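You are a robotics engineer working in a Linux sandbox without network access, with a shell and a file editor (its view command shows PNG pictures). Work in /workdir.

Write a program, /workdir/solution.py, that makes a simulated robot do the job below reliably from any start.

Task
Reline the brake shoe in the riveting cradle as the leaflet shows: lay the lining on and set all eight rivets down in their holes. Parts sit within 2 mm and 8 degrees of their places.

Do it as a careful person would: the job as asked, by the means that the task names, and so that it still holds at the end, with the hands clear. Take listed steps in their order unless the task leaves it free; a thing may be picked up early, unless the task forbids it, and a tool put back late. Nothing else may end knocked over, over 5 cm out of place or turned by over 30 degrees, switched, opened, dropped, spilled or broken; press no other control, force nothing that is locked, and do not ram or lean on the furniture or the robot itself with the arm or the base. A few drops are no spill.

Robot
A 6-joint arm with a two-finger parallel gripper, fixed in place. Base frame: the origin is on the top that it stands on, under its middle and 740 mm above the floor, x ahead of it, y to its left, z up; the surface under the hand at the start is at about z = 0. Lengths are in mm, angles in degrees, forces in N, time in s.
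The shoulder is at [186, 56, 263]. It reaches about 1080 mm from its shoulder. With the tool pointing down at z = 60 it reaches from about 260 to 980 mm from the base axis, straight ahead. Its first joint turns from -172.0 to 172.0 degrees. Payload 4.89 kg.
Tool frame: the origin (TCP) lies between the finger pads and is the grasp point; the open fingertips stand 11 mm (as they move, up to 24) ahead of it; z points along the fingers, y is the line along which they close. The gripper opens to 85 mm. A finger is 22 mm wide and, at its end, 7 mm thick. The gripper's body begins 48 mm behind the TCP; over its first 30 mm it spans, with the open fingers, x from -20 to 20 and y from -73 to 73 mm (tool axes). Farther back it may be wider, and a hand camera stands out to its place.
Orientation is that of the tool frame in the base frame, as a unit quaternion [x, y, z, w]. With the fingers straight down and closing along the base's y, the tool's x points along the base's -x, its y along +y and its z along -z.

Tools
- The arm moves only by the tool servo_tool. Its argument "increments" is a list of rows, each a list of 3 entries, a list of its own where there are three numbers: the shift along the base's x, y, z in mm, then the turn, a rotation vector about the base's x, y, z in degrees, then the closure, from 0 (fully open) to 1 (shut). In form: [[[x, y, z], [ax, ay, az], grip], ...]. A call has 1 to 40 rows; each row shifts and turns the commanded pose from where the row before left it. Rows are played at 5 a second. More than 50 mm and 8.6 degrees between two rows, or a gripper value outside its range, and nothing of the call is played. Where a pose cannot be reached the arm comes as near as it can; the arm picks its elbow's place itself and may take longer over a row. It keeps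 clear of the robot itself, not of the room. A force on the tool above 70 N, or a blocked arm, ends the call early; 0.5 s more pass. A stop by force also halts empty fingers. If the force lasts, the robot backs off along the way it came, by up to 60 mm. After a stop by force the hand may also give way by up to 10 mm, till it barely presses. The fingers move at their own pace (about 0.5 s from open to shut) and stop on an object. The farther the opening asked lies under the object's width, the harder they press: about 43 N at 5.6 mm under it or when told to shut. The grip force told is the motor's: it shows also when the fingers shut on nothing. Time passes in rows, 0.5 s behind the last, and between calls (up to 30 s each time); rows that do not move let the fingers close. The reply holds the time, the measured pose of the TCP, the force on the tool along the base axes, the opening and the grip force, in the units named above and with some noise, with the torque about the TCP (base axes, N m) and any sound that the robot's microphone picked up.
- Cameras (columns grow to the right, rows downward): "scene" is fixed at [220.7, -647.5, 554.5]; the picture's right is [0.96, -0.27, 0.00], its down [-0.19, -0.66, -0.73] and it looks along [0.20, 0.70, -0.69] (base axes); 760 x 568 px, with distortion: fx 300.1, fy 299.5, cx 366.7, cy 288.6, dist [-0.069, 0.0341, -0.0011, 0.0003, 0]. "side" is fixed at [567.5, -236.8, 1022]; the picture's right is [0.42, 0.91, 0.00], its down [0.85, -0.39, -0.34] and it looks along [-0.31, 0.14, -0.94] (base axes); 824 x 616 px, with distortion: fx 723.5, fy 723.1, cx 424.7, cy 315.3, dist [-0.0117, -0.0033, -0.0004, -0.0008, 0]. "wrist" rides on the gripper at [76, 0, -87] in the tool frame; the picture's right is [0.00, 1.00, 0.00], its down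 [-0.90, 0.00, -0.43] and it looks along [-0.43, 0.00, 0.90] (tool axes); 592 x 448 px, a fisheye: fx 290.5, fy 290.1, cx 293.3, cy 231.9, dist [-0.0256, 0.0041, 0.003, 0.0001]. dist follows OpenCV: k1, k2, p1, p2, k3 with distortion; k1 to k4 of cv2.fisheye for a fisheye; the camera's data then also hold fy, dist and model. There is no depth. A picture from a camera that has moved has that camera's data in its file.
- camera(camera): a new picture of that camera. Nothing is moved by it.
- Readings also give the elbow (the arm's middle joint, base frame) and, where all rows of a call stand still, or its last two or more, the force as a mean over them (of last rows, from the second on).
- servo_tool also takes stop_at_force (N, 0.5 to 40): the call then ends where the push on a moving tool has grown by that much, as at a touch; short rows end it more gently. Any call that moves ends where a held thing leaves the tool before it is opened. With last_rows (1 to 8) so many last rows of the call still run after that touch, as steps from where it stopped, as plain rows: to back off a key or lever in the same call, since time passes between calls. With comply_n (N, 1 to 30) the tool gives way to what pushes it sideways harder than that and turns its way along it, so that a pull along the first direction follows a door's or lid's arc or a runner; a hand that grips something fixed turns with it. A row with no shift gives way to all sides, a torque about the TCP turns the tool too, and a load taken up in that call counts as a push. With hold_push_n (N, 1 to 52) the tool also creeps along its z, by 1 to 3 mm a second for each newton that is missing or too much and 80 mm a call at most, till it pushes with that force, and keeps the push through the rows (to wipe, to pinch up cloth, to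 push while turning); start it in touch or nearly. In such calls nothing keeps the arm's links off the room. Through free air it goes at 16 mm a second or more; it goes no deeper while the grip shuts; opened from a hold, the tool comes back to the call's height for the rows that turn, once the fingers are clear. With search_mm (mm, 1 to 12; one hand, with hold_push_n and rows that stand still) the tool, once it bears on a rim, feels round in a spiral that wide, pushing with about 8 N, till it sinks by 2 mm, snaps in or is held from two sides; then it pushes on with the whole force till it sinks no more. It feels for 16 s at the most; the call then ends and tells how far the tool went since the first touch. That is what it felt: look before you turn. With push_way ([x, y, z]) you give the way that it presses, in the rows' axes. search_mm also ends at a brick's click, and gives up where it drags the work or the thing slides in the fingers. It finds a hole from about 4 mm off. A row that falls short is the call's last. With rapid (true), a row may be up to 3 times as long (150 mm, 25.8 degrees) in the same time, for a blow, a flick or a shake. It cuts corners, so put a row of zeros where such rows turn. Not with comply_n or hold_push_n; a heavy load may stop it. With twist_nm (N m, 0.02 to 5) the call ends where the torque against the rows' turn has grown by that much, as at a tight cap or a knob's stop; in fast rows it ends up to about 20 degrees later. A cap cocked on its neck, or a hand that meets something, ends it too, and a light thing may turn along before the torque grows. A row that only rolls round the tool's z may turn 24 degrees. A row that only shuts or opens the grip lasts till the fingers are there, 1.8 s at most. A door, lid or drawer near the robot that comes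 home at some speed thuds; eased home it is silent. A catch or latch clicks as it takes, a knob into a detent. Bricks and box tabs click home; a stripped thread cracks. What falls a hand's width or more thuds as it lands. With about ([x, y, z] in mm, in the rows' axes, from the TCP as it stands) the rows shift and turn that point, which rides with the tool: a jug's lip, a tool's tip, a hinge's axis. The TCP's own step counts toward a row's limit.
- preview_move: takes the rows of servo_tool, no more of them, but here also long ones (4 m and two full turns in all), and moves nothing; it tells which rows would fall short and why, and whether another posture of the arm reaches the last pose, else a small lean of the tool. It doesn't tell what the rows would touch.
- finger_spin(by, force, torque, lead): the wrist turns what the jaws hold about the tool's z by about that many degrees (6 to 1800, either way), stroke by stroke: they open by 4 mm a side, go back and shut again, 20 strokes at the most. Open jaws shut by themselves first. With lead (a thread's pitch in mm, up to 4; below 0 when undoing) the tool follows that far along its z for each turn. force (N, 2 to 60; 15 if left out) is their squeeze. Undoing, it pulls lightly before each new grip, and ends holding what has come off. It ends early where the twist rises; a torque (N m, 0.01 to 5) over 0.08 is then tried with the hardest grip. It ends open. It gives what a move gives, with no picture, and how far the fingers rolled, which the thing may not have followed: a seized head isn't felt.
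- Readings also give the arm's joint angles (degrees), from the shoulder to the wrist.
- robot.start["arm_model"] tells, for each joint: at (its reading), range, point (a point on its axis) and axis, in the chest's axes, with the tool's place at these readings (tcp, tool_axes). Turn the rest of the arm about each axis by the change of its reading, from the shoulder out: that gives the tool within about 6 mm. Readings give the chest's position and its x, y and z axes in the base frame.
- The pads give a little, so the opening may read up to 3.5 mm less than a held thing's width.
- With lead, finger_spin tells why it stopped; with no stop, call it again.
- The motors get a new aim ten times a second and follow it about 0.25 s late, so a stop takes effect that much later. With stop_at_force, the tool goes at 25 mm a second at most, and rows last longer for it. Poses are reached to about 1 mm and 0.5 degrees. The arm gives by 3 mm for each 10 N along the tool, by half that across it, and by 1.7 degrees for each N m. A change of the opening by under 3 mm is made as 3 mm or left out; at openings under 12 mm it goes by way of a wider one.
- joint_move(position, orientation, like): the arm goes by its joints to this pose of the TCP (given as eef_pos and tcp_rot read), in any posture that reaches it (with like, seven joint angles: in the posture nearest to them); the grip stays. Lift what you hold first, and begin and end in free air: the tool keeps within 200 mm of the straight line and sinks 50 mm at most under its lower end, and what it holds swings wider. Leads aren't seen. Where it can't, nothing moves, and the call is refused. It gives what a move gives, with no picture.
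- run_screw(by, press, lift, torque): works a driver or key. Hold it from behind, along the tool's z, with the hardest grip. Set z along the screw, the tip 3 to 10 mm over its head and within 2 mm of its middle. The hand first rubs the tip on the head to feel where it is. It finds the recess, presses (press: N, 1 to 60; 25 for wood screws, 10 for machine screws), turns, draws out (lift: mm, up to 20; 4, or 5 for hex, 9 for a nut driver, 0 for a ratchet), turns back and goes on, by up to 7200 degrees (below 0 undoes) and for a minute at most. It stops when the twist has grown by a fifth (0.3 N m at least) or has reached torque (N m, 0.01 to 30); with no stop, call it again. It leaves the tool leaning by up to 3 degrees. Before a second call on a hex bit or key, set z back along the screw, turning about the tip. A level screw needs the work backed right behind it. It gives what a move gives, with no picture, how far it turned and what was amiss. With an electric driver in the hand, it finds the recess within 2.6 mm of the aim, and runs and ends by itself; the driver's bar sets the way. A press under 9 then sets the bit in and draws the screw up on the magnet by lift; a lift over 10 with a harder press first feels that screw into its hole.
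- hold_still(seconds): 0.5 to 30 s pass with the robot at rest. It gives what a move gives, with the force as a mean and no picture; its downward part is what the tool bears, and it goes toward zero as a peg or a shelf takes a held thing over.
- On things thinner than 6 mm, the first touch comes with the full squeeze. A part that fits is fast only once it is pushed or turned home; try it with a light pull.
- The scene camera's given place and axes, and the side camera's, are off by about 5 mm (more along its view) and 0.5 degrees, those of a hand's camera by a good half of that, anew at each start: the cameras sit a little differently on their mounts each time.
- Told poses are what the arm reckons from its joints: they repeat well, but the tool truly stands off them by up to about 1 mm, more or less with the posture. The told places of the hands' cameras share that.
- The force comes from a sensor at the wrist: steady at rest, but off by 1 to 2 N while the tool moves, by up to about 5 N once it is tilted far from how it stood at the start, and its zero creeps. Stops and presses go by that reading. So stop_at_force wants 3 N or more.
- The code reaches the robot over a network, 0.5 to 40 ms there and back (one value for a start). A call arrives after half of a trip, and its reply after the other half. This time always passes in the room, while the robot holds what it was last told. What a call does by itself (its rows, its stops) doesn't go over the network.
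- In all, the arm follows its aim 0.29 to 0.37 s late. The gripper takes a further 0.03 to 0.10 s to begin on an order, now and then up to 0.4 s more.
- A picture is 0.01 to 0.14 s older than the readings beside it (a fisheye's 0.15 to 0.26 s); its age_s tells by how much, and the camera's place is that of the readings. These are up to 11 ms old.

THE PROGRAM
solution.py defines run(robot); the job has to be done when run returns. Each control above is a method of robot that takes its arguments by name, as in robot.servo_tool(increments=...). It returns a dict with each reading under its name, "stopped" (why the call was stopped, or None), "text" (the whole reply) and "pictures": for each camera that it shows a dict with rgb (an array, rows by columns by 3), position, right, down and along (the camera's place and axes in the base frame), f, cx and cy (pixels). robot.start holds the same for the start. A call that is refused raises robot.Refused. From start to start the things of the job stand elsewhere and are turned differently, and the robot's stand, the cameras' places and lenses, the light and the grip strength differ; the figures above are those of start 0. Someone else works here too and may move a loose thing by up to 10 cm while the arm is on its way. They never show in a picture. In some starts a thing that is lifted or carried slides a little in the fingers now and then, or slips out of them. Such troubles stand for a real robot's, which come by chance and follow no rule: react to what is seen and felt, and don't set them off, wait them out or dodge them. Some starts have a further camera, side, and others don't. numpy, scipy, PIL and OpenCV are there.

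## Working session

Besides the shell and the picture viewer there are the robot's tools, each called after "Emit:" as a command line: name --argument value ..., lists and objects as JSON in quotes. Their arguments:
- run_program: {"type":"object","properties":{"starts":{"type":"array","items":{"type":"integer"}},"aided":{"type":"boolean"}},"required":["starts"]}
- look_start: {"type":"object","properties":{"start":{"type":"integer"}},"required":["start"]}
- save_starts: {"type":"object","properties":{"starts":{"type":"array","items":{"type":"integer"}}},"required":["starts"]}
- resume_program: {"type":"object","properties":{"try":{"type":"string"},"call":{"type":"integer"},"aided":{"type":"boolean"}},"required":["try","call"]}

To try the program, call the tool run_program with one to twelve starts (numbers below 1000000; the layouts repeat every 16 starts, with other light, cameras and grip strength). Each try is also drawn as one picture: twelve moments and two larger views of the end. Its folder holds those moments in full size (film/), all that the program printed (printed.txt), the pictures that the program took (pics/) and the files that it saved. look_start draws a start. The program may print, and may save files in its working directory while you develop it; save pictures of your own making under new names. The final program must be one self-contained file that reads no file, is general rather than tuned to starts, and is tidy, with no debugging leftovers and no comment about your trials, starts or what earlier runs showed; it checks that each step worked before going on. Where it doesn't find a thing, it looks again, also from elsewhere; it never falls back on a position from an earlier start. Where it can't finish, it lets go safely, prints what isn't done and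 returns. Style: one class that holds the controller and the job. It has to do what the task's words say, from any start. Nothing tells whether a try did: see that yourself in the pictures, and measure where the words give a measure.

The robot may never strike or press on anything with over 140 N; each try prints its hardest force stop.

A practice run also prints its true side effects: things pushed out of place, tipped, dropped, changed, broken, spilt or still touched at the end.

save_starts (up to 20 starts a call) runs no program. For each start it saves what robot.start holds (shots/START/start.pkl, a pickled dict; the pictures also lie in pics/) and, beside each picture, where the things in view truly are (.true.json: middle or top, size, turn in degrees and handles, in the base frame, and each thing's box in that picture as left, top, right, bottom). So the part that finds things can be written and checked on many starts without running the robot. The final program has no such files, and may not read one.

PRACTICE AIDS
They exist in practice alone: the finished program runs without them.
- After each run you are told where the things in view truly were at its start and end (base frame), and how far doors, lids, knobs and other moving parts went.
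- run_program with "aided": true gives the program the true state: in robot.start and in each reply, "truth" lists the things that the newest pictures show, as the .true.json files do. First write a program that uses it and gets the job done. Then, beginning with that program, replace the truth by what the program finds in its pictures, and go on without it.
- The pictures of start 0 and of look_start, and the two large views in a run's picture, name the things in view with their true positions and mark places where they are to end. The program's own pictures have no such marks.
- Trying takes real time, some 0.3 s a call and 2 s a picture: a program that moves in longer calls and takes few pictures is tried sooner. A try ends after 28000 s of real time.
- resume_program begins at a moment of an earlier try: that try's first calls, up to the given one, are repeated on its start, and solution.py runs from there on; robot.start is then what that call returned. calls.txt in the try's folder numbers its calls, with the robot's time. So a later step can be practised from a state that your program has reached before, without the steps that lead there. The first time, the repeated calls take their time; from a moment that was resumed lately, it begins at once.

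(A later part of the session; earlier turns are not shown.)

```bash
cd /workdir && cat build.sh && wc -l parts/*.py debug_tail.py && cat parts/a_head.py parts/b_view.py
```

```text
#!/bin/bash
cd /workdir; cat parts/[a-z]_*.py debug_tail.py > solution.py; python3 -m py_compile solution.py && wc -l solution.py
  242 parts/a_head.py
   87 parts/b_view.py
  165 parts/c_fit.py
  136 parts/d_models.py
  122 parts/e_rivets.py
   26 parts/f_grips.py
  128 parts/m_motion.py
  147 parts/n_look.py
  228 parts/o_job.py
   34 debug_tail.py
 1315 total
"""Reline a brake shoe: lay the lining on the shoe, then set the four inner and four outer rivets.

Lengths are in mm, angles in degrees, forces in N. A pose is a 4 x 4 matrix in the base frame.
The frames of the cradle and the lining have x along the arch and their origin at its crown;
a rivet's frame has its origin on top of the head and z pointing away from the shank.
"""
from contextlib import suppress
from copy import copy
from itertools import cycle, product
from types import SimpleNamespace

import cv2
import numpy as np
from scipy import ndimage
from scipy.optimize import least_squares
from scipy.spatial.transform import Rotation

# The parts.
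SHOE_RADIUS, SHOE_CROWN, SHOE_HALF_WIDTH, SHOE_BORE = 165.0, 98.0, 29.0, 4.3
LINING_RADIUS, LINING_THICK, LINING_HALF_WIDTH, LINING_HALF_ARC = 176.0, 11.0, 28.0, 32.3
LINING_RISE, COUNTERBORE = 40.0, 8.4
HOLES = [(angle, side) for angle in (-9.0, 9.0, -27.1, 27.1) for side in (-15.8, 15.8)]
HEAD_RADIUS, HEAD_THICK, SHANK_RADIUS, RIVET_LENGTH = 8.0, 3.0, 4.0, 21.0
LYING_TILT, LYING_HEIGHT, SEAT_DEPTH = 77.5, 8.4, 4.4
BOARD_TOP, RIVET_BOARD_HALF, LINING_BOARD_HALF = 12.0, (100.0, 100.0), (110.0, 100.0)
BUSH_RADIUS, BUSH_TOP = 13.0, 20.0
BUSHES = [(x, y) for x in (-69, -23, 23, 69) for y in (-41, 5)]
CRADLE_BASE = (125.0, 55.0, 15.0)
CHEEK, END_STOP = ((72.0, 108.0), (29.0, 39.0), 85.5), ((94.5, 108.0), 81.0)
LEAFLET_HALF, LEAFLET_LEAN = (210.0, 153.0), 30.0

# The robot.
FULL_OPENING, PAD_HALF_WIDTH = 85.0, 11.0
SHOULDER = np.array([60.0, 0.0, 263.0])
UPPER_ARM, FOREARM, ARM_OFFSET, WRIST_LINK, HAND_LENGTH = 425.0, 392.0, 134.0, 100.0, 242.0
JOINT_LOW = np.array([-165.0, -90.0, 10.0, -60.0, 15.0, -170.0])
JOINT_HIGH = np.array([165.0, 105.0, 158.0, 225.0, 165.0, 170.0])
POST = np.array([-88.0, -170.0])
UNKNOWN_HEIGHT = 280.0
UP = np.array([0.0, 0.0, 1.0])

# The pictures.
LENS_RADIUS, EDGE_SLOPE = 305.0, 6.0
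CLEAR_RIVET, LEAST_RIVET = 0.75, 0.35
BEST_SIGHT = np.array([-0.2, 0.0, 0.98])

# The handling.
LINING_OPENING, PICK_OPENING, RELEASE_OPENING, SET_DEPTH = 74.0, 28.0, 22.0, 12.0


class Trouble(Exception):
    """A step could not be done."""


# ---------------------------------------------------------------- geometry

def shift(x=0.0, y=0.0, z=0.0):
    pose = np.eye(4)
    pose[:3, 3] = x, y, z
    return pose


def turn(x=0.0, y=0.0, z=0.0):
    """The pose that turns by this rotation vector."""
    pose = np.eye(4)
    pose[:3, :3] = cv2.Rodrigues(np.radians([x, y, z]))[0]
    return pose


def nudge(six):
    return shift(*six[:3]) @ turn(*six[3:6])


def inverse(pose):
    return np.linalg.inv(pose)


def carry(pose, points):
    """Points of a frame (or of several frames) in the frame's parent."""
    points = np.asarray(points, float)
    if pose.ndim == 2:
        return points @ pose[:3, :3].T + pose[:3, 3]
    return points @ pose[:, :3, :3].swapaxes(1, 2) + pose[:, None, :3, 3]


def unit(vectors):
    return vectors / (np.linalg.norm(vectors, axis=-1, keepdims=True) + 1e-12)


def heading(vector):
    return float(np.degrees(np.arctan2(vector[1], vector[0])))


def wrap(angle, period=360.0):
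    return (angle + period / 2) % period - period / 2


def difference(start, end):
    """The shift and the rotation vector, in the parent's axes, from one pose to another."""
    spin = Rotation.from_matrix(end[:3, :3] @ start[:3, :3].T).as_rotvec(degrees=True)
    return end[:3, 3] - start[:3, 3], spin


def between(start, end, step=10.0, step_angle=4.0):
    """Poses on the straight way from start to end, without start."""
    move, spin = difference(start, end)
    count = int(max(1, np.ceil(np.linalg.norm(move) / step),
                    np.ceil(np.linalg.norm(spin) / step_angle)))
    part = np.arange(1, count + 1)[:, None] / count
    poses = np.tile(start, (count, 1, 1))
    poses[:, :3, :3] = Rotation.from_rotvec(part * spin, degrees=True).as_matrix() @ start[:3, :3]
    poses[:, :3, 3] += part * move
    return poses


def hand_pose(point, yaw, lean=0.0):
    """Fingers down; the camera stands out towards -x at yaw 0, and a lean raises it."""
    return shift(*point) @ turn(z=yaw) @ turn(y=180.0 + lean)


def on_arch(radius, angle, side=0.0):
    """The frame on an arch's surface at this angle from its crown, z pointing outward."""
    return shift(z=-radius) @ turn(y=angle) @ shift(y=side, z=radius)


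def solid(pose, half, rounding=0.0):
    """An obstacle: a box, its upright edges pushed out and rounded by so much."""
    return inverse(pose), np.array(half, float), rounding


def solid_distance(points, obstacle):
    to_local, half, rounding = obstacle
    over = np.abs(carry(to_local, points)) - half
    flat = (np.hypot(np.maximum(over[..., 0], 0), np.maximum(over[..., 1], 0))
            + np.minimum(over[..., :2].max(-1), 0) - rounding)
    return (np.hypot(np.maximum(flat, 0), np.maximum(over[..., 2], 0))
            + np.minimum(np.maximum(flat, over[..., 2]), 0))


# ---------------------------------------------------------------- the arm's build

def fingertip(opening):
    """How far the fingertips stand ahead of the TCP."""
    return float(np.sqrt(57.5 ** 2 - (opening / 2 - 5.6) ** 2) - 33.0)


def hand_spheres(opening):
    """Fingers, links, body and camera as spheres (x, y, z, radius) in the tool frame."""
    gap, tip = opening / 2, fingertip(opening)
    half = [(x, y, z, 0) for x in (-11, 0, 11) for y in (gap, gap + 7.5) for z in (tip, tip - 10)]
    half += [(x, gap + 13, tip - back, 1) for x in (-9, 9) for back in (13, 25, 37)]
    links = ((gap + 8, tip - 45), (gap + 26, tip - 51), (gap / 2 + 42, tip / 2 - 60),
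             (58, -68), (50, -85))
    half += [(x, y, z, 10) for x in (-10, 10) for y, z in links]
    middle = [(0, 0, -70, 24), (52, 0, -105, 14), (83, 0, -100, 32), (0, 0, -242, 55)]
    middle += [(0, 0, z, 43) for z in (-95, -125, -160, -200)]
    return np.array(half + [(x, -y, z, r) for x, y, z, r in half] + middle, float)


def arm_axes(first_joint):
    """The direction in which the arm reaches out, and its shoulder's axis."""
    cos, sin = np.cos(first_joint), np.sin(first_joint)
    return np.stack([cos, sin, 0 * cos], -1), np.stack([-sin, cos, 0 * cos], -1)


def joints_of(poses):
    """Joint angles for these tool poses, with the elbow up and the wrist above the hand."""
    along = poses[:, :3, 2]
    wrist = poses[:, :3, 3] - HAND_LENGTH * along - SHOULDER
    reach = np.maximum(np.hypot(wrist[:, 0], wrist[:, 1]), ARM_OFFSET)
    first = np.arctan2(wrist[:, 1], wrist[:, 0]) - np.arcsin(ARM_OFFSET / reach)
    outward, axis = arm_axes(first)
    link = unit(np.cross(along, axis))
    end = wrist - WRIST_LINK * link
    out, height = (end * outward).sum(1), end[:, 2]
    elbow = np.arccos(np.clip((out ** 2 + height ** 2 - UPPER_ARM ** 2 - FOREARM ** 2)
                              / (2 * UPPER_ARM * FOREARM), -1, 1))
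    second = np.arctan2(out, height) - np.arctan2(FOREARM * np.sin(elbow),
                                                  UPPER_ARM + FOREARM * np.cos(elbow))
    fourth = second + elbow + np.arctan2(link[:, 2], (link * outward).sum(1))
    fifth = np.arccos(np.clip((along * axis).sum(1), -1, 1))
    sixth = np.arctan2((poses[:, :3, 1] * link).sum(1), -(poses[:, :3, 0] * link).sum(1))
    return np.degrees(np.stack([first, second, elbow, fourth, fifth, sixth], 1))


def arm_of(joints):
    """Tool poses, and the places of the elbow and wrist housings, for these joint angles."""
    first, second, elbow, fourth, fifth, sixth = np.radians(joints).T[..., None]
    outward, axis = arm_axes(first[:, 0])
    knee = SHOULDER + UPPER_ARM * (np.sin(second) * outward + np.cos(second) * UP)
    end = knee + FOREARM * (np.sin(second + elbow) * outward + np.cos(second + elbow) * UP)
    pitch = fourth - second - elbow
    link = np.cos(pitch) * outward + np.sin(pitch) * UP
    along = np.cos(fifth) * axis + np.sin(fifth) * np.cross(axis, link)
    across = np.cross(link, along)
    poses = np.tile(np.eye(4), (len(joints), 1, 1))
    poses[:, :3, 0] = np.sin(sixth) * across - np.cos(sixth) * link
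    poses[:, :3, 1] = np.cos(sixth) * across + np.sin(sixth) * link
    poses[:, :3, 2] = along
    poses[:, :3, 3] = end + ARM_OFFSET * axis + WRIST_LINK * link + HAND_LENGTH * along
    elbows = np.stack([knee + offset * axis for offset in (0, 70, 140)], 1)
    wrists = np.stack([end + offset * axis for offset in (0, 67, 134)], 1)
    return poses, elbows, wrists, axis


def body_room(poses, spheres):
    """For each pose, the room (in mm, roughly) left to the joints' ends and the robot's body."""
    joints = joints_of(poses)
    _, elbows, _, axis = arm_of(joints)
    points = carry(poses, spheres[:, :3])
    offset = points - SHOULDER
    along = (offset * axis[:, None]).sum(-1)
    radial = np.linalg.norm(offset - along[..., None] * axis[:, None], axis=-1)
    housing = np.hypot(np.maximum(along - 205, 0), np.maximum(radial - 62, 0)) - 27
    column = np.hypot(offset[..., 0], offset[..., 1]) - 88
    plate = solid_distance(points, solid(shift(10, -40, 85), (140, 170, 15))) - 5
    bulk = np.where(spheres[:, 3] > 20, spheres[:, 3] - 12, spheres[:, 3])
    hand = np.minimum(np.minimum(housing, column) - bulk, plate - spheres[:, 3]).min(1)
    post = np.linalg.norm(elbows[..., :2] - POST, axis=-1).min(1) - 110
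    ends = 5 * np.minimum(joints - JOINT_LOW, JOINT_HIGH - joints).min(1)
    return np.minimum(np.minimum(hand, post), ends)


def sweep(stops, fineness=1):
    """Poses along the joints' straight way through the stops, none too far for a row."""
    joints = joints_of(np.array(stops))
    poses = []
    for start, end in zip(joints[:-1], joints[1:]):
        sample = arm_of(np.linspace(start, end, 11))[0]
        steps = map(difference, sample[:-1], sample[1:])
        need = max(max(np.linalg.norm(move) / 38, np.linalg.norm(spin) / 7.5)
                   for move, spin in steps)
        poses += list(arm_of(np.linspace(start, end, int(10 * need * fineness) + 2)[1:])[0])
    return np.array(poses)


def perch(pose, height, reach):
    """An upright pose aloft, near the given one and with the hand's joint turned alike."""
    way = unit(pose[:2, 3] - SHOULDER[:2])
    joints = joints_of(np.array([hand_pose((*(SHOULDER[:2] + reach * way), height), 0.0), pose]))
    joints[0, 5] = joints[1, 5]
    return arm_of(joints[:1])[0][0]


# ---------------------------------------------------------------- pictures

def camera_pose(picture):
    """Where the camera is said to be: x to the right, y down and z along its view."""
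    pose = shift(*picture["position"])
    axes = np.array([picture["right"], picture["down"], picture["along"]], float).T
    pose[:3, :3] = Rotation.from_matrix(axes).as_matrix()
    return pose


class View:
    """A picture of the hand's fisheye camera, with the hand's pose and the camera's mount."""

    def __init__(self, picture, hand, mount, opening):
        self.hand, self.mount, self.opening = hand, mount, opening
        self.focal = np.array([picture["f"], picture["fy"]])
        self.centre = np.array([picture["cx"], picture["cy"]])
        self.bend = np.r_[picture["dist"][3::-1], 1.0]
        rgb = picture["rgb"].astype(np.float32)
        self.colour = cv2.GaussianBlur(np.sqrt(255 * rgb), (0, 0), 0.7)
        dx, dy = np.gradient(self.colour, axis=(1, 0))
        self.tensor = np.stack([(a * b).sum(2) for a, b in ((dx, dx), (dx, dy), (dy, dy))], 2)
        red, green, blue = np.log(cv2.GaussianBlur(rgb, (0, 0), 0.9) + 6).transpose(2, 0, 1)
        self.layers = {"blue": blue, "red": red - green, "wood": red - blue + green / 2,
                       "paper": 3 * blue - 2 * red, "brass": self.brass(green, blue)}
        self.lens = self.lens_mask(rgb.shape[:2])
        self.remount(mount)

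    def remount(self, mount):
        self.mount = mount
        self.free = self.lens * (1 - self.hand_mask(self.lens.shape))

    @property
    def camera(self):
        return self.hand @ self.mount

    def project(self, points):
        local = carry(inverse(self.camera), points)
        radius = np.hypot(local[..., 0], local[..., 1]) + 1e-9
        angle = np.minimum(np.arctan2(radius, local[..., 2]), 1.5)
        bent = angle * np.polyval(self.bend, angle ** 2)
        return local[..., :2] * (bent / radius)[..., None] * self.focal + self.centre

    def brass(self, green, blue):
        """From 0 to 1 on spots that are yellower than the wood around them, or glare white."""
        def ground(layer):
            return cv2.medianBlur(np.clip(layer * 200, 0, 255).astype(np.uint8), size) / 200
        size = 2 * int(3 * HEAD_RADIUS * self.focal[0] / max(self.camera[2, 3] - 20, 130)) + 1
        yellow = green - blue
        gold = (yellow - np.maximum(ground(yellow), 0.22) - 0.04) / 0.2
        glare = np.minimum((blue - 4.4 - ground(blue - 4.4)) / 0.25, (0.28 - yellow) / 0.1)
        glare = 0.7 * np.minimum(glare, 1) * (green > 5.35) * (ground(yellow) > 0.12)
        return np.clip(np.maximum(gold, glare), 0, 1).astype(np.float32)

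    def lens_mask(self, shape):
        rows, columns = np.indices(shape)
        mask = np.hypot(columns - self.centre[0], rows - self.centre[1]) < LENS_RADIUS
        mask[:3], mask[-3:], mask[:, :3], mask[:, -3:] = False, False, False, False
        return mask.astype(np.float32)

    def hand_mask(self, shape):
        mask = np.zeros(shape, np.float32)
        gap, tip = self.opening / 2, fingertip(self.opening)
        for side in (-1, 1):
            pad = [(x, gap + y, tip - z) for x in (-11, 11) for y in (-0.5, 8) for z in (0, 39)]
            back = [(x, gap + y, tip - z) for x in (-9, 9) for y in (0, 14) for z in (12, 39)]
            links = [(x, y, z) for x in (-20, 20) for y, z in (
                (gap, tip - 39), (gap + 30, tip - 42), (gap / 2 + 54, tip / 2 - 58), (8, -55))]
            body = [(x, y, z) for x in (-20, 24) for y in (0, 70) for z in (-48, -75)]
            for part in (pad, back, links, body):
                pixels = self.project(carry(self.hand, np.array(part) * (1, side, 1)))
                cv2.fillConvexPoly(mask, cv2.convexHull(pixels.round().astype(np.int32)), 1)
        return cv2.dilate(mask, np.ones((5, 5)))

    @staticmethod
    def sample(image, pixels):
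        """The image's values at pixels given in any shape; zero outside it."""
        count, depth = pixels.size // 2, image.shape[2:]
        table = np.zeros((count // 256 + 1, 256, 2), np.float32)
        table.reshape(-1)[:pixels.size] = pixels.ravel()
        values = cv2.remap(image, table, None, cv2.INTER_LINEAR)
        return values.reshape(-1, *depth)[:count].reshape(pixels.shape[:-1] + depth)

    def sees(self, points):
        return self.sample(self.free, self.project(points)) > 0.5
```

```bash
cd /workdir && cat parts/c_fit.py parts/d_models.py
```

```text
# ---------------------------------------------------------------- outlines and their fitting
# An outline is a function of the eye's place that gives the visible edges' points and directions.

def curve(points, facing):
    """Edge elements (point, direction, normal of the face that they bound) along a polyline."""
    points = np.asarray(points, float)
    middles, ways = (points[1:] + points[:-1]) / 2, unit(points[1:] - points[:-1])
    return np.stack([middles, ways, np.broadcast_to(facing, middles.shape)], 1)


def segment(start, end, facing=UP, step=4.0):
    count = int(max(2, np.linalg.norm(np.subtract(end, start)) / step))
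    return curve(np.linspace(start, end, count + 1), facing)


def ring(radius, height=0.0, count=24):
    angles = np.linspace(0, 2 * np.pi, count + 1)
    return np.stack([radius * np.cos(angles), radius * np.sin(angles), 0 * angles + height], 1)


def mirrored(curves):
    """The curves and their mirror images in x and in y."""
    elements = np.concatenate(curves)
    return [elements * (x, y, 1) for x in (-1, 1) for y in (-1, 1)]


def rigid_outline(curves, slant=0.3):
    points, ways, facing = np.concatenate(curves).swapaxes(0, 1)

    def outline(eye):
        shown = (unit(eye - points) * facing).sum(1) > slant
        return points[shown], ways[shown]
    return outline


def edge_pixels(view, outline, poses):
    """For poses that lie close together: the edges' pixels and their normals there."""
    points, ways = outline(carry(inverse(poses[0]), view.camera[:3, 3]))
    pixels = view.project(carry(poses, points))
    along = unit(view.project(carry(poses, points + 0.2 * ways)) - pixels)
    return pixels, along[..., ::-1] * (1, -1)


def edge_strength(view, pixels, normals):
    """How clearly the picture has an edge of this direction there, from 0 to 1."""
    xx, xy, yy = np.moveaxis(view.sample(view.tensor, pixels), -1, 0)
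    across = xx * normals[..., 0] ** 2 + yy * normals[..., 1] ** 2 + 2 * xy * normals.prod(-1)
    excess = np.sqrt(np.abs(across)) - np.sqrt(np.abs(xx + yy - across))
    return np.tanh(np.maximum(excess, 0) / EDGE_SLOPE)


def nearest_edges(view, pixels, normals, reach):
    """The way to the best edge along each normal, and that edge's slope."""
    steps = np.arange(-reach - 1, reach + 1.1, 0.5)
    profile = view.sample(view.colour, pixels[:, None] + normals[:, None] * steps[:, None])
    slope = np.linalg.norm(profile[:, 2:] - profile[:, :-2], axis=2)
    before, here, after, steps = slope[:, :-2], slope[:, 1:-1], slope[:, 2:], steps[2:-2]
    peaks = here * ((here >= before) & (here > after))
    best = np.arange(len(pixels)), (np.sqrt(peaks) * np.exp(-(steps / reach) ** 2)).argmax(1)
    fine = (before - after)[best] / np.minimum((before - 2 * here + after)[best], -1e-6)
    return steps[best[1]] + 0.25 * np.clip(fine, -1, 1), peaks[best]


def best_shift(sights, pose, spans, step):
    """The pose, among those shifted on a grid along its axes, whose outlines match best."""
    axes = [step * np.array(sorted(range(-int(span / step), int(span / step) + 1), key=abs))
            for span in spans]
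    poses = np.array([pose @ shift(*move) for move in product(*axes)])
    scores = np.zeros(len(poses))
    for view, outline in sights:
        pixels, normals = edge_pixels(view, outline, poses)
        scores += (edge_strength(view, pixels, normals) * view.sample(view.free, pixels)).sum(1)
    return poses[scores.argmax()]


def fit(sights, pose, spread, reaches=(4, 3, 2, 1.5, 1.5)):
    """Move a model till its outlines lie on the edges of the views; sights pairs the two.

    spread tells how far the pose may be off along and about its own axes. Gives the pose and
    the share of the visible outline that lies on an edge.
    """
    spread = np.array(spread, float)
    change, support = np.zeros(6), 0.0
    for reach in reaches:
        poses = np.array([pose @ nudge(spread * change + 0.01 * step)
                          for step in np.vstack([np.zeros(6), np.eye(6)])])
        slopes, offsets, strengths = [], [], []
        for view, outline in sights:
            pixels, normals = edge_pixels(view, outline, poses)
            shown = view.sample(view.free, pixels[0]) > 0.5
            pixels, normals = pixels[:, shown], normals[0, shown]
            slopes.append(((pixels[1:] - pixels[0]) * normals).sum(2).T * spread / 0.01)
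            offset, strength = nearest_edges(view, pixels[0], normals, reach)
            offsets.append(offset)
            strengths.append(np.tanh(strength / EDGE_SLOPE))
        slopes, offsets, strengths = map(np.concatenate, (slopes, offsets, strengths))
        if len(offsets) < 8:
            return pose, 0.0
        step = np.zeros(6)
        for _ in range(6):
            weights = strengths / (1 + ((slopes @ step - offsets) / (reach / 3)) ** 2)
            weighted = slopes.T * weights
            step = np.linalg.solve(weighted @ slopes + np.eye(6), weighted @ offsets - change)
        change += step
        support = float(np.mean(strengths * (np.abs(slopes @ step - offsets) < 0.8)))
    return pose @ nudge(spread * change), support


def top_down(views, layer, grid, height):
    """A layer of the views as seen from above on a level plane; NaN where none sees it."""
    points = np.dstack([grid, np.full(grid.shape[:2], height)])
    total, weights = np.zeros((2, *grid.shape[:2]))
    for view in views:
        pixels = view.project(points)
        steepness = unit(view.camera[:3, 3] - points)[..., 2]
        weight = (view.sample(view.free, pixels) > 0.99) * steepness ** 6
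        total += weight * view.sample(view.layers[layer], pixels)
        weights += weight
    return total / np.where(weights > 0.01, weights, np.nan)


def border(curves, gap):
    """Pairs of places to the left and to the right of curves that lie flat."""
    points, ways, _ = np.concatenate(curves).swapaxes(0, 1)
    left = gap * np.cross(UP, ways)
    return np.stack([points + left, points - left], 1)[..., :2]


def rectangle(half_length, half_width, height=0.0, step=4.0):
    corners = [(x * half_length, y * half_width, height)
               for x, y in ((1, 1), (-1, 1), (-1, -1), (1, -1), (1, 1))]
    return [segment(start, end, UP, step) for start, end in zip(corners, corners[1:])]


def locate(views, pattern, centre, reach, period=180, taken=(), cell=4.0):
    """Search the bench for a pattern; gives its level pose and how well it matches, up to 1.

    Each part of a pattern is (layer, height, pairs of places, by how much the first is higher).
    Places near the taken poses are passed over.
    """
    margin = int(max(np.linalg.norm(part[2], axis=-1).max() for part in pattern) / cell) + 2
    inner = int(reach / cell)
    steps = cell * np.arange(-inner - margin, inner + margin + 1)
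    grid = np.dstack(np.meshgrid(steps, steps, indexing="ij")) + centre[:2]
    maps = [(top_down(views, layer, grid, height) / contrast).astype(np.float32)
            for layer, height, _, contrast in pattern]
    size, best = 2 * inner + 1, (np.eye(4), -1.0)
    places = grid[margin:-margin, margin:-margin]
    vacant = np.prod([np.linalg.norm(places - pose[:2, 3], axis=2) > 150 for pose in taken], 0)
    for yaw in range(0, period, 3):
        scores = []
        for image, (_, _, pairs, _) in zip(maps, pattern):
            cells = (pairs @ turn(z=yaw)[:2, :2].T / cell).round().astype(int) + margin
            total = np.zeros((size, size), np.float32)
            for (a, b), (c, d) in cells:
                contrast = image[a:a + size, b:b + size] - image[c:c + size, d:d + size]
                total += cv2.patchNaNs(np.clip(contrast, -1, 1), 0)
            scores.append(total / len(cells))
        score = np.mean(scores, 0) * vacant
        row, column = np.unravel_index(score.argmax(), score.shape)
        if score[row, column] > best[1]:
            best = shift(*places[row, column]) @ turn(z=yaw), score[row, column]
    return best


# ---------------------------------------------------------------- what the things look like

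def arch_curves(radius, bore, half_width, half_arc):
    """The rims of the eight holes and the two long edges of an arch."""
    curves = []
    for angle, side in HOLES:
        rim, place = ring(bore), on_arch(radius, angle, side)
        rim[:, 2] = -rim[:, 0] ** 2 / (2 * radius)
        curves.append(curve(carry(place, rim), place[:3, 2]))
    for side in (-half_width, half_width):
        places = np.array([on_arch(radius, angle, side)
                           for angle in np.linspace(-half_arc, half_arc, 33)])
        curves.append(curve(places[:, :3, 3], places[1:, :3, 2]))
    return curves


def lining_outline():
    curves = arch_curves(LINING_RADIUS, COUNTERBORE, LINING_HALF_WIDTH, LINING_HALF_ARC)
    for angle in (-LINING_HALF_ARC, LINING_HALF_ARC):
        ends = [on_arch(LINING_RADIUS, angle, side * LINING_HALF_WIDTH) for side in (-1, 1)]
        curves.append(segment(ends[0][:3, 3], ends[1][:3, 3], ends[0][:3, 2]))
    return rigid_outline(curves, 0.45)


def cradle_outline(bare):
    """The tops of the cradle's guides and, while it is bare, the shoe."""
    (start, end), (inner, outer), top = CHEEK
    cheek, stop = top - SHOE_CROWN, END_STOP[1] - SHOE_CROWN
    curves = mirrored([segment((start, outer, cheek), (end, outer, cheek), step=2),
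                       segment((end, 0, stop), (end, inner, stop), step=2)])
    if bare:
        curves += arch_curves(SHOE_RADIUS, SHOE_BORE, SHOE_HALF_WIDTH, 24)
    return rigid_outline(curves, 0.45)


def pad_outline(opening):
    """The finger pads in the tool frame: their grey flanks and the far edges of their faces."""
    flank = [(11, 1.6, -2.7), (11, 6.9, -2.7), (11, 6.9, -37), (11, 1.6, -37), (11, 1.6, -2.7)]
    edges = [*zip(flank, flank[1:]), ((-10.3, 0, -5), (-10.3, 0, -33)), ((-7, 0, 0), (7, 0, 0))]
    tip = np.array([0, opening / 2, fingertip(opening)])
    curves = [segment(tip + start, tip + end, step=1.5) for start, end in edges]
    return rigid_outline(curves + [elements * (1, -1, 1) for elements in curves], -2)


def rivet_outline(eye):
    """A rivet's silhouette; its rounded edges make it look a little slimmer than it is."""
    pieces = []
    for radius, height, outward in ((7.7, -0.5, 1), (7.6, -2.2, -1), (3.7, -20.2, -1)):
        elements = curve(ring(radius, height, int(4 * radius)), UP)
        wall_seen = elements[:, 0, :2] @ eye[:2] > radius ** 2
        pieces.append(elements[wall_seen != (outward * (eye[2] - height) > 0)])
    across = 3.7 * unit(np.cross(UP, eye))
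    pieces += [segment(way - 3 * UP, way - 20 * UP, step=1.5) for way in (across, -across)]
    head, shank = np.concatenate(pieces[:2]), np.concatenate(pieces[2:])
    sight = unit(eye - shank[:, 0])
    for height in (0, -HEAD_THICK):
        passing = shank[:, 0] + sight * ((height - shank[:, 0, 2]) / (sight[:, 2] + 1e-9))[:, None]
        clear = np.hypot(passing[:, 0], passing[:, 1]) > HEAD_RADIUS
        shank, sight = shank[clear], sight[clear]
    return tuple(np.concatenate([head, shank]).swapaxes(0, 1)[:2])


def cradle_pattern():
    """A grey shoe between green guides, on a green base that stands on wood."""
    guides = [[(x * 75, y), (x * 102, y)] for x in (-1, 1) for y in (-20, -7, 7, 20)]
    guides += [[(x * along, y * 15), (x * along, y * 34)]
               for x in (-1, 1) for y in (-1, 1) for along in (78, 88)]
    base = border(rectangle(*CRADLE_BASE[:2], step=25), 7)[:, ::-1]
    return [("red", 84, np.array(guides, float), 0.15), ("red", CRADLE_BASE[2], base, 0.25)]


def lining_pattern():
    """A grey strip on wood."""
    return [("wood", 42, border(rectangle(92, LINING_HALF_WIDTH, step=16), 10)[:, ::-1], 0.2)]


def board_pattern(half, bushes=()):
    """A pale board on the darker bench, with its brown bushes."""
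    pattern = [("blue", BOARD_TOP, border(rectangle(*half, step=20), 6), 0.25)]
    if bushes:
        pairs = [[(x + 19 * a, y + 19 * b), (x + 6 * a, y + 6 * b)]
                 for x, y in bushes for a, b in ((1, 1), (-1, -1))]
        pattern.append(("blue", BUSH_TOP, np.array(pairs, float), 0.15))
    return pattern


def leaflet_pattern():
    """The white sheet's foot on the bench; the leaflet leans back towards +y."""
    half = LEAFLET_HALF[0]
    foot = [segment(start, end, step=step) for start, end, step in (
        ((-half, 24, 0), (-half, 4, 0), 4), ((-half, 0, 0), (half, 0, 0), 20),
        ((half, 4, 0), (half, 24, 0), 4))]
    return [("paper", 8, border(foot, 7), 0.8)]


def arch_solids(crown, radius):
    """An arch as a row of boxes, one of them flat on each pair of holes."""
    return [solid(crown @ on_arch(radius, angle) @ shift(z=-20), (15, SHOE_HALF_WIDTH, 20))
            for angle in np.linspace(HOLES[4][0], HOLES[6][0], 7)]


def upright_solid(pose, x_range, y_range, top, rounding=0.0):
    """A box that stands on the bench, placed in the level frame of a pose."""
    low, high = np.array([x_range, y_range, (0, top)], float).T
    floor = shift(*pose[:2, 3]) @ turn(z=heading(pose[:3, 0]))
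    return solid(floor @ shift(*(low + high) / 2), np.abs(high - low) / 2, rounding)


def cradle_solids(cradle):
    length, width, top = CRADLE_BASE
    solids = [upright_solid(cradle, (-length, length), (-width, width), top),
              upright_solid(cradle, (-95, 95), (-SHOE_HALF_WIDTH, SHOE_HALF_WIDTH), 65)]
    for end in (-1, 1):
        solids.append(upright_solid(cradle, np.multiply(end, END_STOP[0]), (-30, 30), END_STOP[1]))
        solids += [upright_solid(cradle, np.multiply(end, CHEEK[0]), np.multiply(side, CHEEK[1]),
                                 CHEEK[2]) for side in (-1, 1)]
    return solids + arch_solids(cradle, SHOE_RADIUS)


def board_solids(board, half, bushes=()):
    return ([upright_solid(board, (-half[0], half[0]), (-half[1], half[1]), BOARD_TOP)]
            + [upright_solid(board, (x, x), (y, y), BUSH_TOP, BUSH_RADIUS) for x, y in bushes])


def leaflet_solids(leaflet):
    """The leaning sheet, and the unseen room behind it."""
    width, length = LEAFLET_HALF
    return [solid(leaflet @ turn(x=-LEAFLET_LEAN) @ shift(y=60, z=length), (width, 60, length)),
            upright_solid(leaflet, (-900, 900), (220, 600), 1500)]


def rivet_solids(pose):
    return [solid(pose @ shift(z=-HEAD_THICK / 2), (0, 0, HEAD_THICK / 2), HEAD_RADIUS),
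            solid(pose @ shift(z=-RIVET_LENGTH / 2), (0, 0, RIVET_LENGTH / 2), SHANK_RADIUS)]
```

```bash
cd /workdir && cat parts/e_rivets.py parts/f_grips.py parts/m_motion.py
```

```text
def grid_of(pose, reach, cell):
    """The pose shifted over a level grid, the unshifted one first."""
    steps = sorted(np.arange(-reach, reach + cell / 2, cell), key=abs)
    poses = np.tile(pose, (len(steps) ** 2, 1, 1))
    poses[:, :2, 3] += list(product(steps, steps))
    return poses


def rivet_match(views, poses):
    """How well the views show a rivet's silhouette with brass inside it, for each pose."""
    inside = np.vstack([ring(4.5, -1, 6)[1:], [(0, 0, -1), (0, 0, -8), (0, 0, -13)]])
    edges, brass = [], []
    for view in views:
        pixels, normals = edge_pixels(view, rivet_outline, poses)
        edges.append((edge_strength(view, pixels, normals) * view.sample(view.free, pixels)).mean(1))
        brass.append(view.sample(view.layers["brass"], view.project(carry(poses, inside))).mean(1))
    return np.mean(edges, 0) * np.sqrt((np.mean(brass, 0) + np.max(brass, 0)) / 2)


def best_views(views, point, count=4):
    """The views that see a point most steeply and closely."""
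    def remoteness(view):
        way = view.camera[:3, 3] - point
        return np.linalg.norm(way) / unit(way)[2] ** 2
    around = point + ring(10, count=4)
    return sorted((view for view in views if view.sees(around).all()), key=remoteness)[:count]


def rivet_near(views, point, grounds, reach=7.5):
    """The rivet that rests near a point at one of these heights, and how well it matches."""
    views = best_views(views, point)
    if not views:
        return None, 0.0
    standing, upside_down = shift(z=RIVET_LENGTH), turn(x=180)
    lying = [turn(z=yaw) @ shift(8, 0, LYING_HEIGHT) @ turn(y=LYING_TILT)
             for yaw in range(0, 360, 20)]
    results = []
    for rests in ([standing], [upside_down], lying):
        best, best_score = None, -1.0
        for rest, ground in product(rests, grounds):
            poses = grid_of(shift(*point[:2], ground) @ rest, reach, 1.5)
            scores = rivet_match(views, poses)
            if scores.max() > best_score:
                best, best_score = poses[scores.argmax()], scores.max()
        best = settle_rivet(views, best)
        results.append((best, rivet_match(views, best[None])[0]))
        if results[-1][1] > CLEAR_RIVET:
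            break
    return max(results, key=lambda result: result[1])


def settle_rivet(views, pose):
    """Fit a rivet that rests on something level."""
    level = shift(*pose[:3, 3])
    rest = inverse(level) @ pose

    def outline(eye):
        points, ways = rivet_outline(carry(inverse(rest), eye))
        return carry(rest, points), ways @ rest[:3, :3].T
    spread = (2, 2, 0, 0, 0, 0 if abs(pose[2, 2]) > 0.9 else 8)
    return fit([(view, outline) for view in views], level, spread, (3, 2, 1.5))[0] @ rest


def brass_spots(views, centre, reach, cell=2.0):
    """Places on the bench where the views show a spot of brass."""
    steps = np.arange(-reach, reach, cell)
    grid = np.dstack(np.meshgrid(steps, steps, indexing="ij")) + centre[:2]
    spots = np.zeros(grid.shape[:2])
    for height in (LYING_HEIGHT, RIVET_LENGTH, BOARD_TOP + RIVET_LENGTH):
        brass = np.nan_to_num(top_down(views, "brass", grid, height))
        spot = ndimage.gaussian_filter(brass, 3 / cell) - ndimage.gaussian_filter(brass, 10 / cell)
        np.maximum(spots, spot, out=spots)
    peaks = (spots > 0.17) & (spots == ndimage.maximum_filter(spots, int(14 / cell)))
    return [np.r_[place, BOARD_TOP] for place in grid[peaks]]


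def find_rivets(views, spots, grounds_at):
    """The rivets at these spots, the clearest first; no brass in a view serves two of them."""
    found = [rivet_near(views, spot, grounds_at(spot)) for spot in spots]
    views, rivets = [copy(view) for view in views], []
    for view in views:
        view.layers = {"brass": view.layers["brass"].copy()}
    for pose, _ in sorted(found, key=lambda result: -result[1]):
        seeing = [] if pose is None else best_views(views, pose[:3, 3])
        score = rivet_match(seeing, pose[None])[0] if seeing else 0.0
        if score > LEAST_RIVET:
            rivets.append(SimpleNamespace(pose=pose, score=score, views=seeing, misses=0))
            for view in views:
                pixels = edge_pixels(view, rivet_outline, pose[None])[0][0]
                hull = cv2.convexHull(pixels.round().astype(np.int32))
                cv2.fillConvexPoly(view.layers["brass"], hull, 0)
    return rivets


def held_rivet(view, expected):
    """The pose in the tool frame of a rivet between the pads, and how well it matches."""
    centre = expected @ shift(z=-HEAD_THICK / 2)
    best, best_score = None, -1.0
    for tilt in (0, -12, 12, -25, 25):
        rest = centre @ turn(y=tilt) @ shift(z=HEAD_THICK / 2)
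        moves = [(x, 0, z) for x in sorted(range(-10, 11), key=abs) for z in (0, -2, 2, -4, 4)]
        poses = view.hand @ np.array([shift(*move) @ rest for move in moves])
        scores = rivet_match([view], poses) - 0.01 * np.linalg.norm(moves, axis=1) - abs(tilt) / 300
        if scores.max() > best_score:
            best, best_score = poses[scores.argmax()], scores.max()
    best = fit([(view, rivet_outline)], best, (1.5, 0.3, 0.7, 2, 4, 0), (3, 2, 1.5, 1.5))[0]
    return inverse(view.hand) @ best, rivet_match([view], best[None])[0]


def rivet_in_hole(views, hole):
    """How far a rivet's head stands above its seat in a hole, and how well it matches."""
    heights = np.arange(-2.0, 18.0, 0.5)
    poses = np.array([hole @ shift(z=height - SEAT_DEPTH) for height in heights])
    top = ring(7.5, -0.4, 30)
    outline, scores = rigid_outline([curve(top, UP)], 0), 0.0
    for view in views:
        pixels, normals = edge_pixels(view, outline, poses)
        brass = view.sample(view.layers["brass"], view.project(carry(poses, 0.6 * top)))
        scores += edge_strength(view, pixels, normals).mean(1) * np.sqrt(brass.mean(1))
    return heights[scores.argmax()], scores.max() / len(views)


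# ---------------------------------------------------------------- ways to hold the parts

def rivet_hold(tilt):
    """A rivet in the tool frame, held by its head and tilted so much about the closing line.

    The head sits near the pads' leading corner, so that most of the shank sticks out.
    """
    cos, sin = np.cos(np.radians(tilt)), np.sin(np.radians(tilt))
    from_tip = 5.0 - abs(cos * sin)
    from_edge = min(PAD_HALF_WIDTH, (6.3 - from_tip * cos) / (abs(sin) + 1e-6))
    across = -np.sign(sin) * (PAD_HALF_WIDTH - from_edge)
    return (shift(across, 0, fingertip(2 * HEAD_RADIUS) - from_tip) @ turn(y=180.0 - tilt)
            @ shift(z=HEAD_THICK / 2))


def lining_hold(tilt):
    """The lining in the tool frame, held across its crown with the fingertips clear of the shoe."""
    reach = LINING_THICK - 2 - PAD_HALF_WIDTH * abs(np.sin(np.radians(tilt)))
    return shift(z=fingertip(2 * LINING_HALF_WIDTH)) @ turn(y=180.0 - tilt) @ shift(z=reach)


def lean_of(poses):
    """How far the tool is from pointing straight down."""
    return np.degrees(np.arccos(np.clip(-poses[..., 2, 2], -1, 1)))


# ---------------------------------------------------------------- the job

class Reliner:
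    """The controller, what it knows of the bench, and the job."""

    def __init__(self, robot):
        self.robot = robot
        self.reading = robot.start
        self.aim = self.pose()
        self.opening = FULL_OPENING
        self.load = np.zeros((0, 4))
        self.told_mount = inverse(self.aim) @ camera_pose(robot.start["pictures"]["wrist"])
        self.mount = self.told_mount
        self.cradle = self.lining = self.leaflet = None
        self.boards = []
        self.rivets = []
        self.surveys = 0
        self.lining_laid = False
        self.seated = [False] * len(HOLES)

    # ------------------------------------------------------------ moving

    def pose(self):
        pose = shift(*self.reading["eef_pos"])
        pose[:3, :3] = Rotation.from_quat(self.reading["tcp_rot"]).as_matrix()
        return pose

    def rows(self, poses):
        grip = float(np.clip(1 - self.opening / FULL_OPENING, 0, 1))
        steps = map(difference, [self.aim, *poses[:-1]], poses)
        return [[move.tolist(), spin.tolist(), grip] for move, spin in steps]

    def play(self, poses, rest=1, **options):
        """Run through the poses, a row each. Tell whether a touch ended a guarded move."""
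        poses = list(poses) + [poses[-1]] * rest
        for first in range(0, len(poses), 40):
            part = poses[first:first + 40]
            self.reading = self.robot.servo_tool(increments=self.rows(part), **options)
            self.aim = part[-1]
            move, spin = difference(self.aim, self.pose())
            short = np.linalg.norm(move) > 6 or np.linalg.norm(spin) > 3
            if self.reading["stopped"] or short:
                self.aim = self.pose()
                if self.reading["stopped"] and options:
                    return True
                raise Trouble(self.reading["stopped"] or "the arm fell short of its aim")
        return False

    def line(self, goal, step=15.0, rest=1, **options):
        return self.play(between(self.aim, goal, step, 6.0), rest, **options)

    def grip(self, opening):
        self.opening = opening
        self.play([self.aim], rest=3)
        return self.reading["opening"]

    def solids(self):
        """Everything known to stand on the bench."""
        solids = [part for rivet in self.rivets for part in rivet_solids(rivet.pose)]
        solids += [part for board in self.boards for part in board_solids(*board)]
        if self.cradle is not None:
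            solids += cradle_solids(self.cradle)
        if self.lining is not None:
            solids += arch_solids(self.lining, LINING_RADIUS)
        if self.leaflet is not None:
            return solids + leaflet_solids(self.leaflet)
        return solids + [upright_solid(np.eye(4), (-900, 900), (-900, 900), UNKNOWN_HEIGHT)]

    def room(self, poses, spheres):
        """For each pose, the least distance of the spheres and the wrist from the bench's things."""
        flat = poses.reshape(-1, 4, 4)
        points = np.concatenate([carry(flat, spheres[:, :3]), arm_of(joints_of(flat))[2]], 1)
        distance = points[..., 2].copy()
        for obstacle in self.solids():
            np.minimum(distance, solid_distance(points, obstacle), out=distance)
        return (distance - np.r_[spheres[:, 3], [60.0] * 3]).min(1).reshape(poses.shape[:-2])

    def bulk(self):
        """The hand and what it holds, as spheres."""
        openings = {self.reading["opening"], max(self.opening, 2 * HEAD_RADIUS)}
        return np.vstack([self.load, *map(hand_spheres, openings)])

    def effort(self, ways):
        """A cost for each run of poses: far from here, leaning or cramped costs more."""
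        flat = ways.reshape(-1, 4, 4)
        body = body_room(flat, hand_spheres(30)).reshape(ways.shape[:2]).min(1)
        travel = np.abs(joints_of(ways[:, 0]) - joints_of(self.aim[None])).max(1)
        cost = travel / 30 + lean_of(ways[:, 0]) / 5 + np.maximum(15 - body, 0) / 4
        return np.where(body > -8, cost + 3 * np.maximum(-body, 0), np.inf)

    def in_reach(self, poses):
        """Ask the robot whether it can run through these poses."""
        try:
            reply = self.robot.preview_move(increments=self.rows(poses))
        except self.robot.Refused:
            return False
        return "fall short" not in reply["text"]

    def route(self, goal):
        """A way to the goal that keeps clear of the bench's things and the robot, or None."""
        ends, spheres = np.array([self.aim, goal]), self.bulk()
        least_room = min(15.0, self.room(ends, spheres).min() - 2)
        least_body = min(0.0, body_room(ends, spheres).min() - 1)
        choices = [[]]
        for height, reach in ((110, 330), (170, 320), (210, 330), (260, 330), (200, 380),
                              (330, 350), (380, 420)):
            out, back = perch(self.aim, height, reach), perch(goal, height, reach)
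            choices += [[back], [out], [out, back]]
        for vias in choices:
            poses = sweep([self.aim, *vias, goal])
            fine = sweep([self.aim, *vias, goal], 3)
            if (body_room(fine, spheres).min() >= least_body
                    and self.room(fine, spheres).min() >= least_room):
                return poses
        return None

    def travel(self, ways, costs):
        """Go to the start of the cheapest run of poses that the arm can do; give its number."""
        for index in np.argsort(costs)[:12]:
            poses = self.route(ways[index][0]) if np.isfinite(costs[index]) else None
            if poses is not None:
                few = poses[::-(len(poses) // 30 + 1)][::-1]
                if self.in_reach([*few, *ways[index][1:]]):
                    self.play(poses, rest=2)
                    return index
        raise Trouble("the arm finds no free way")
```

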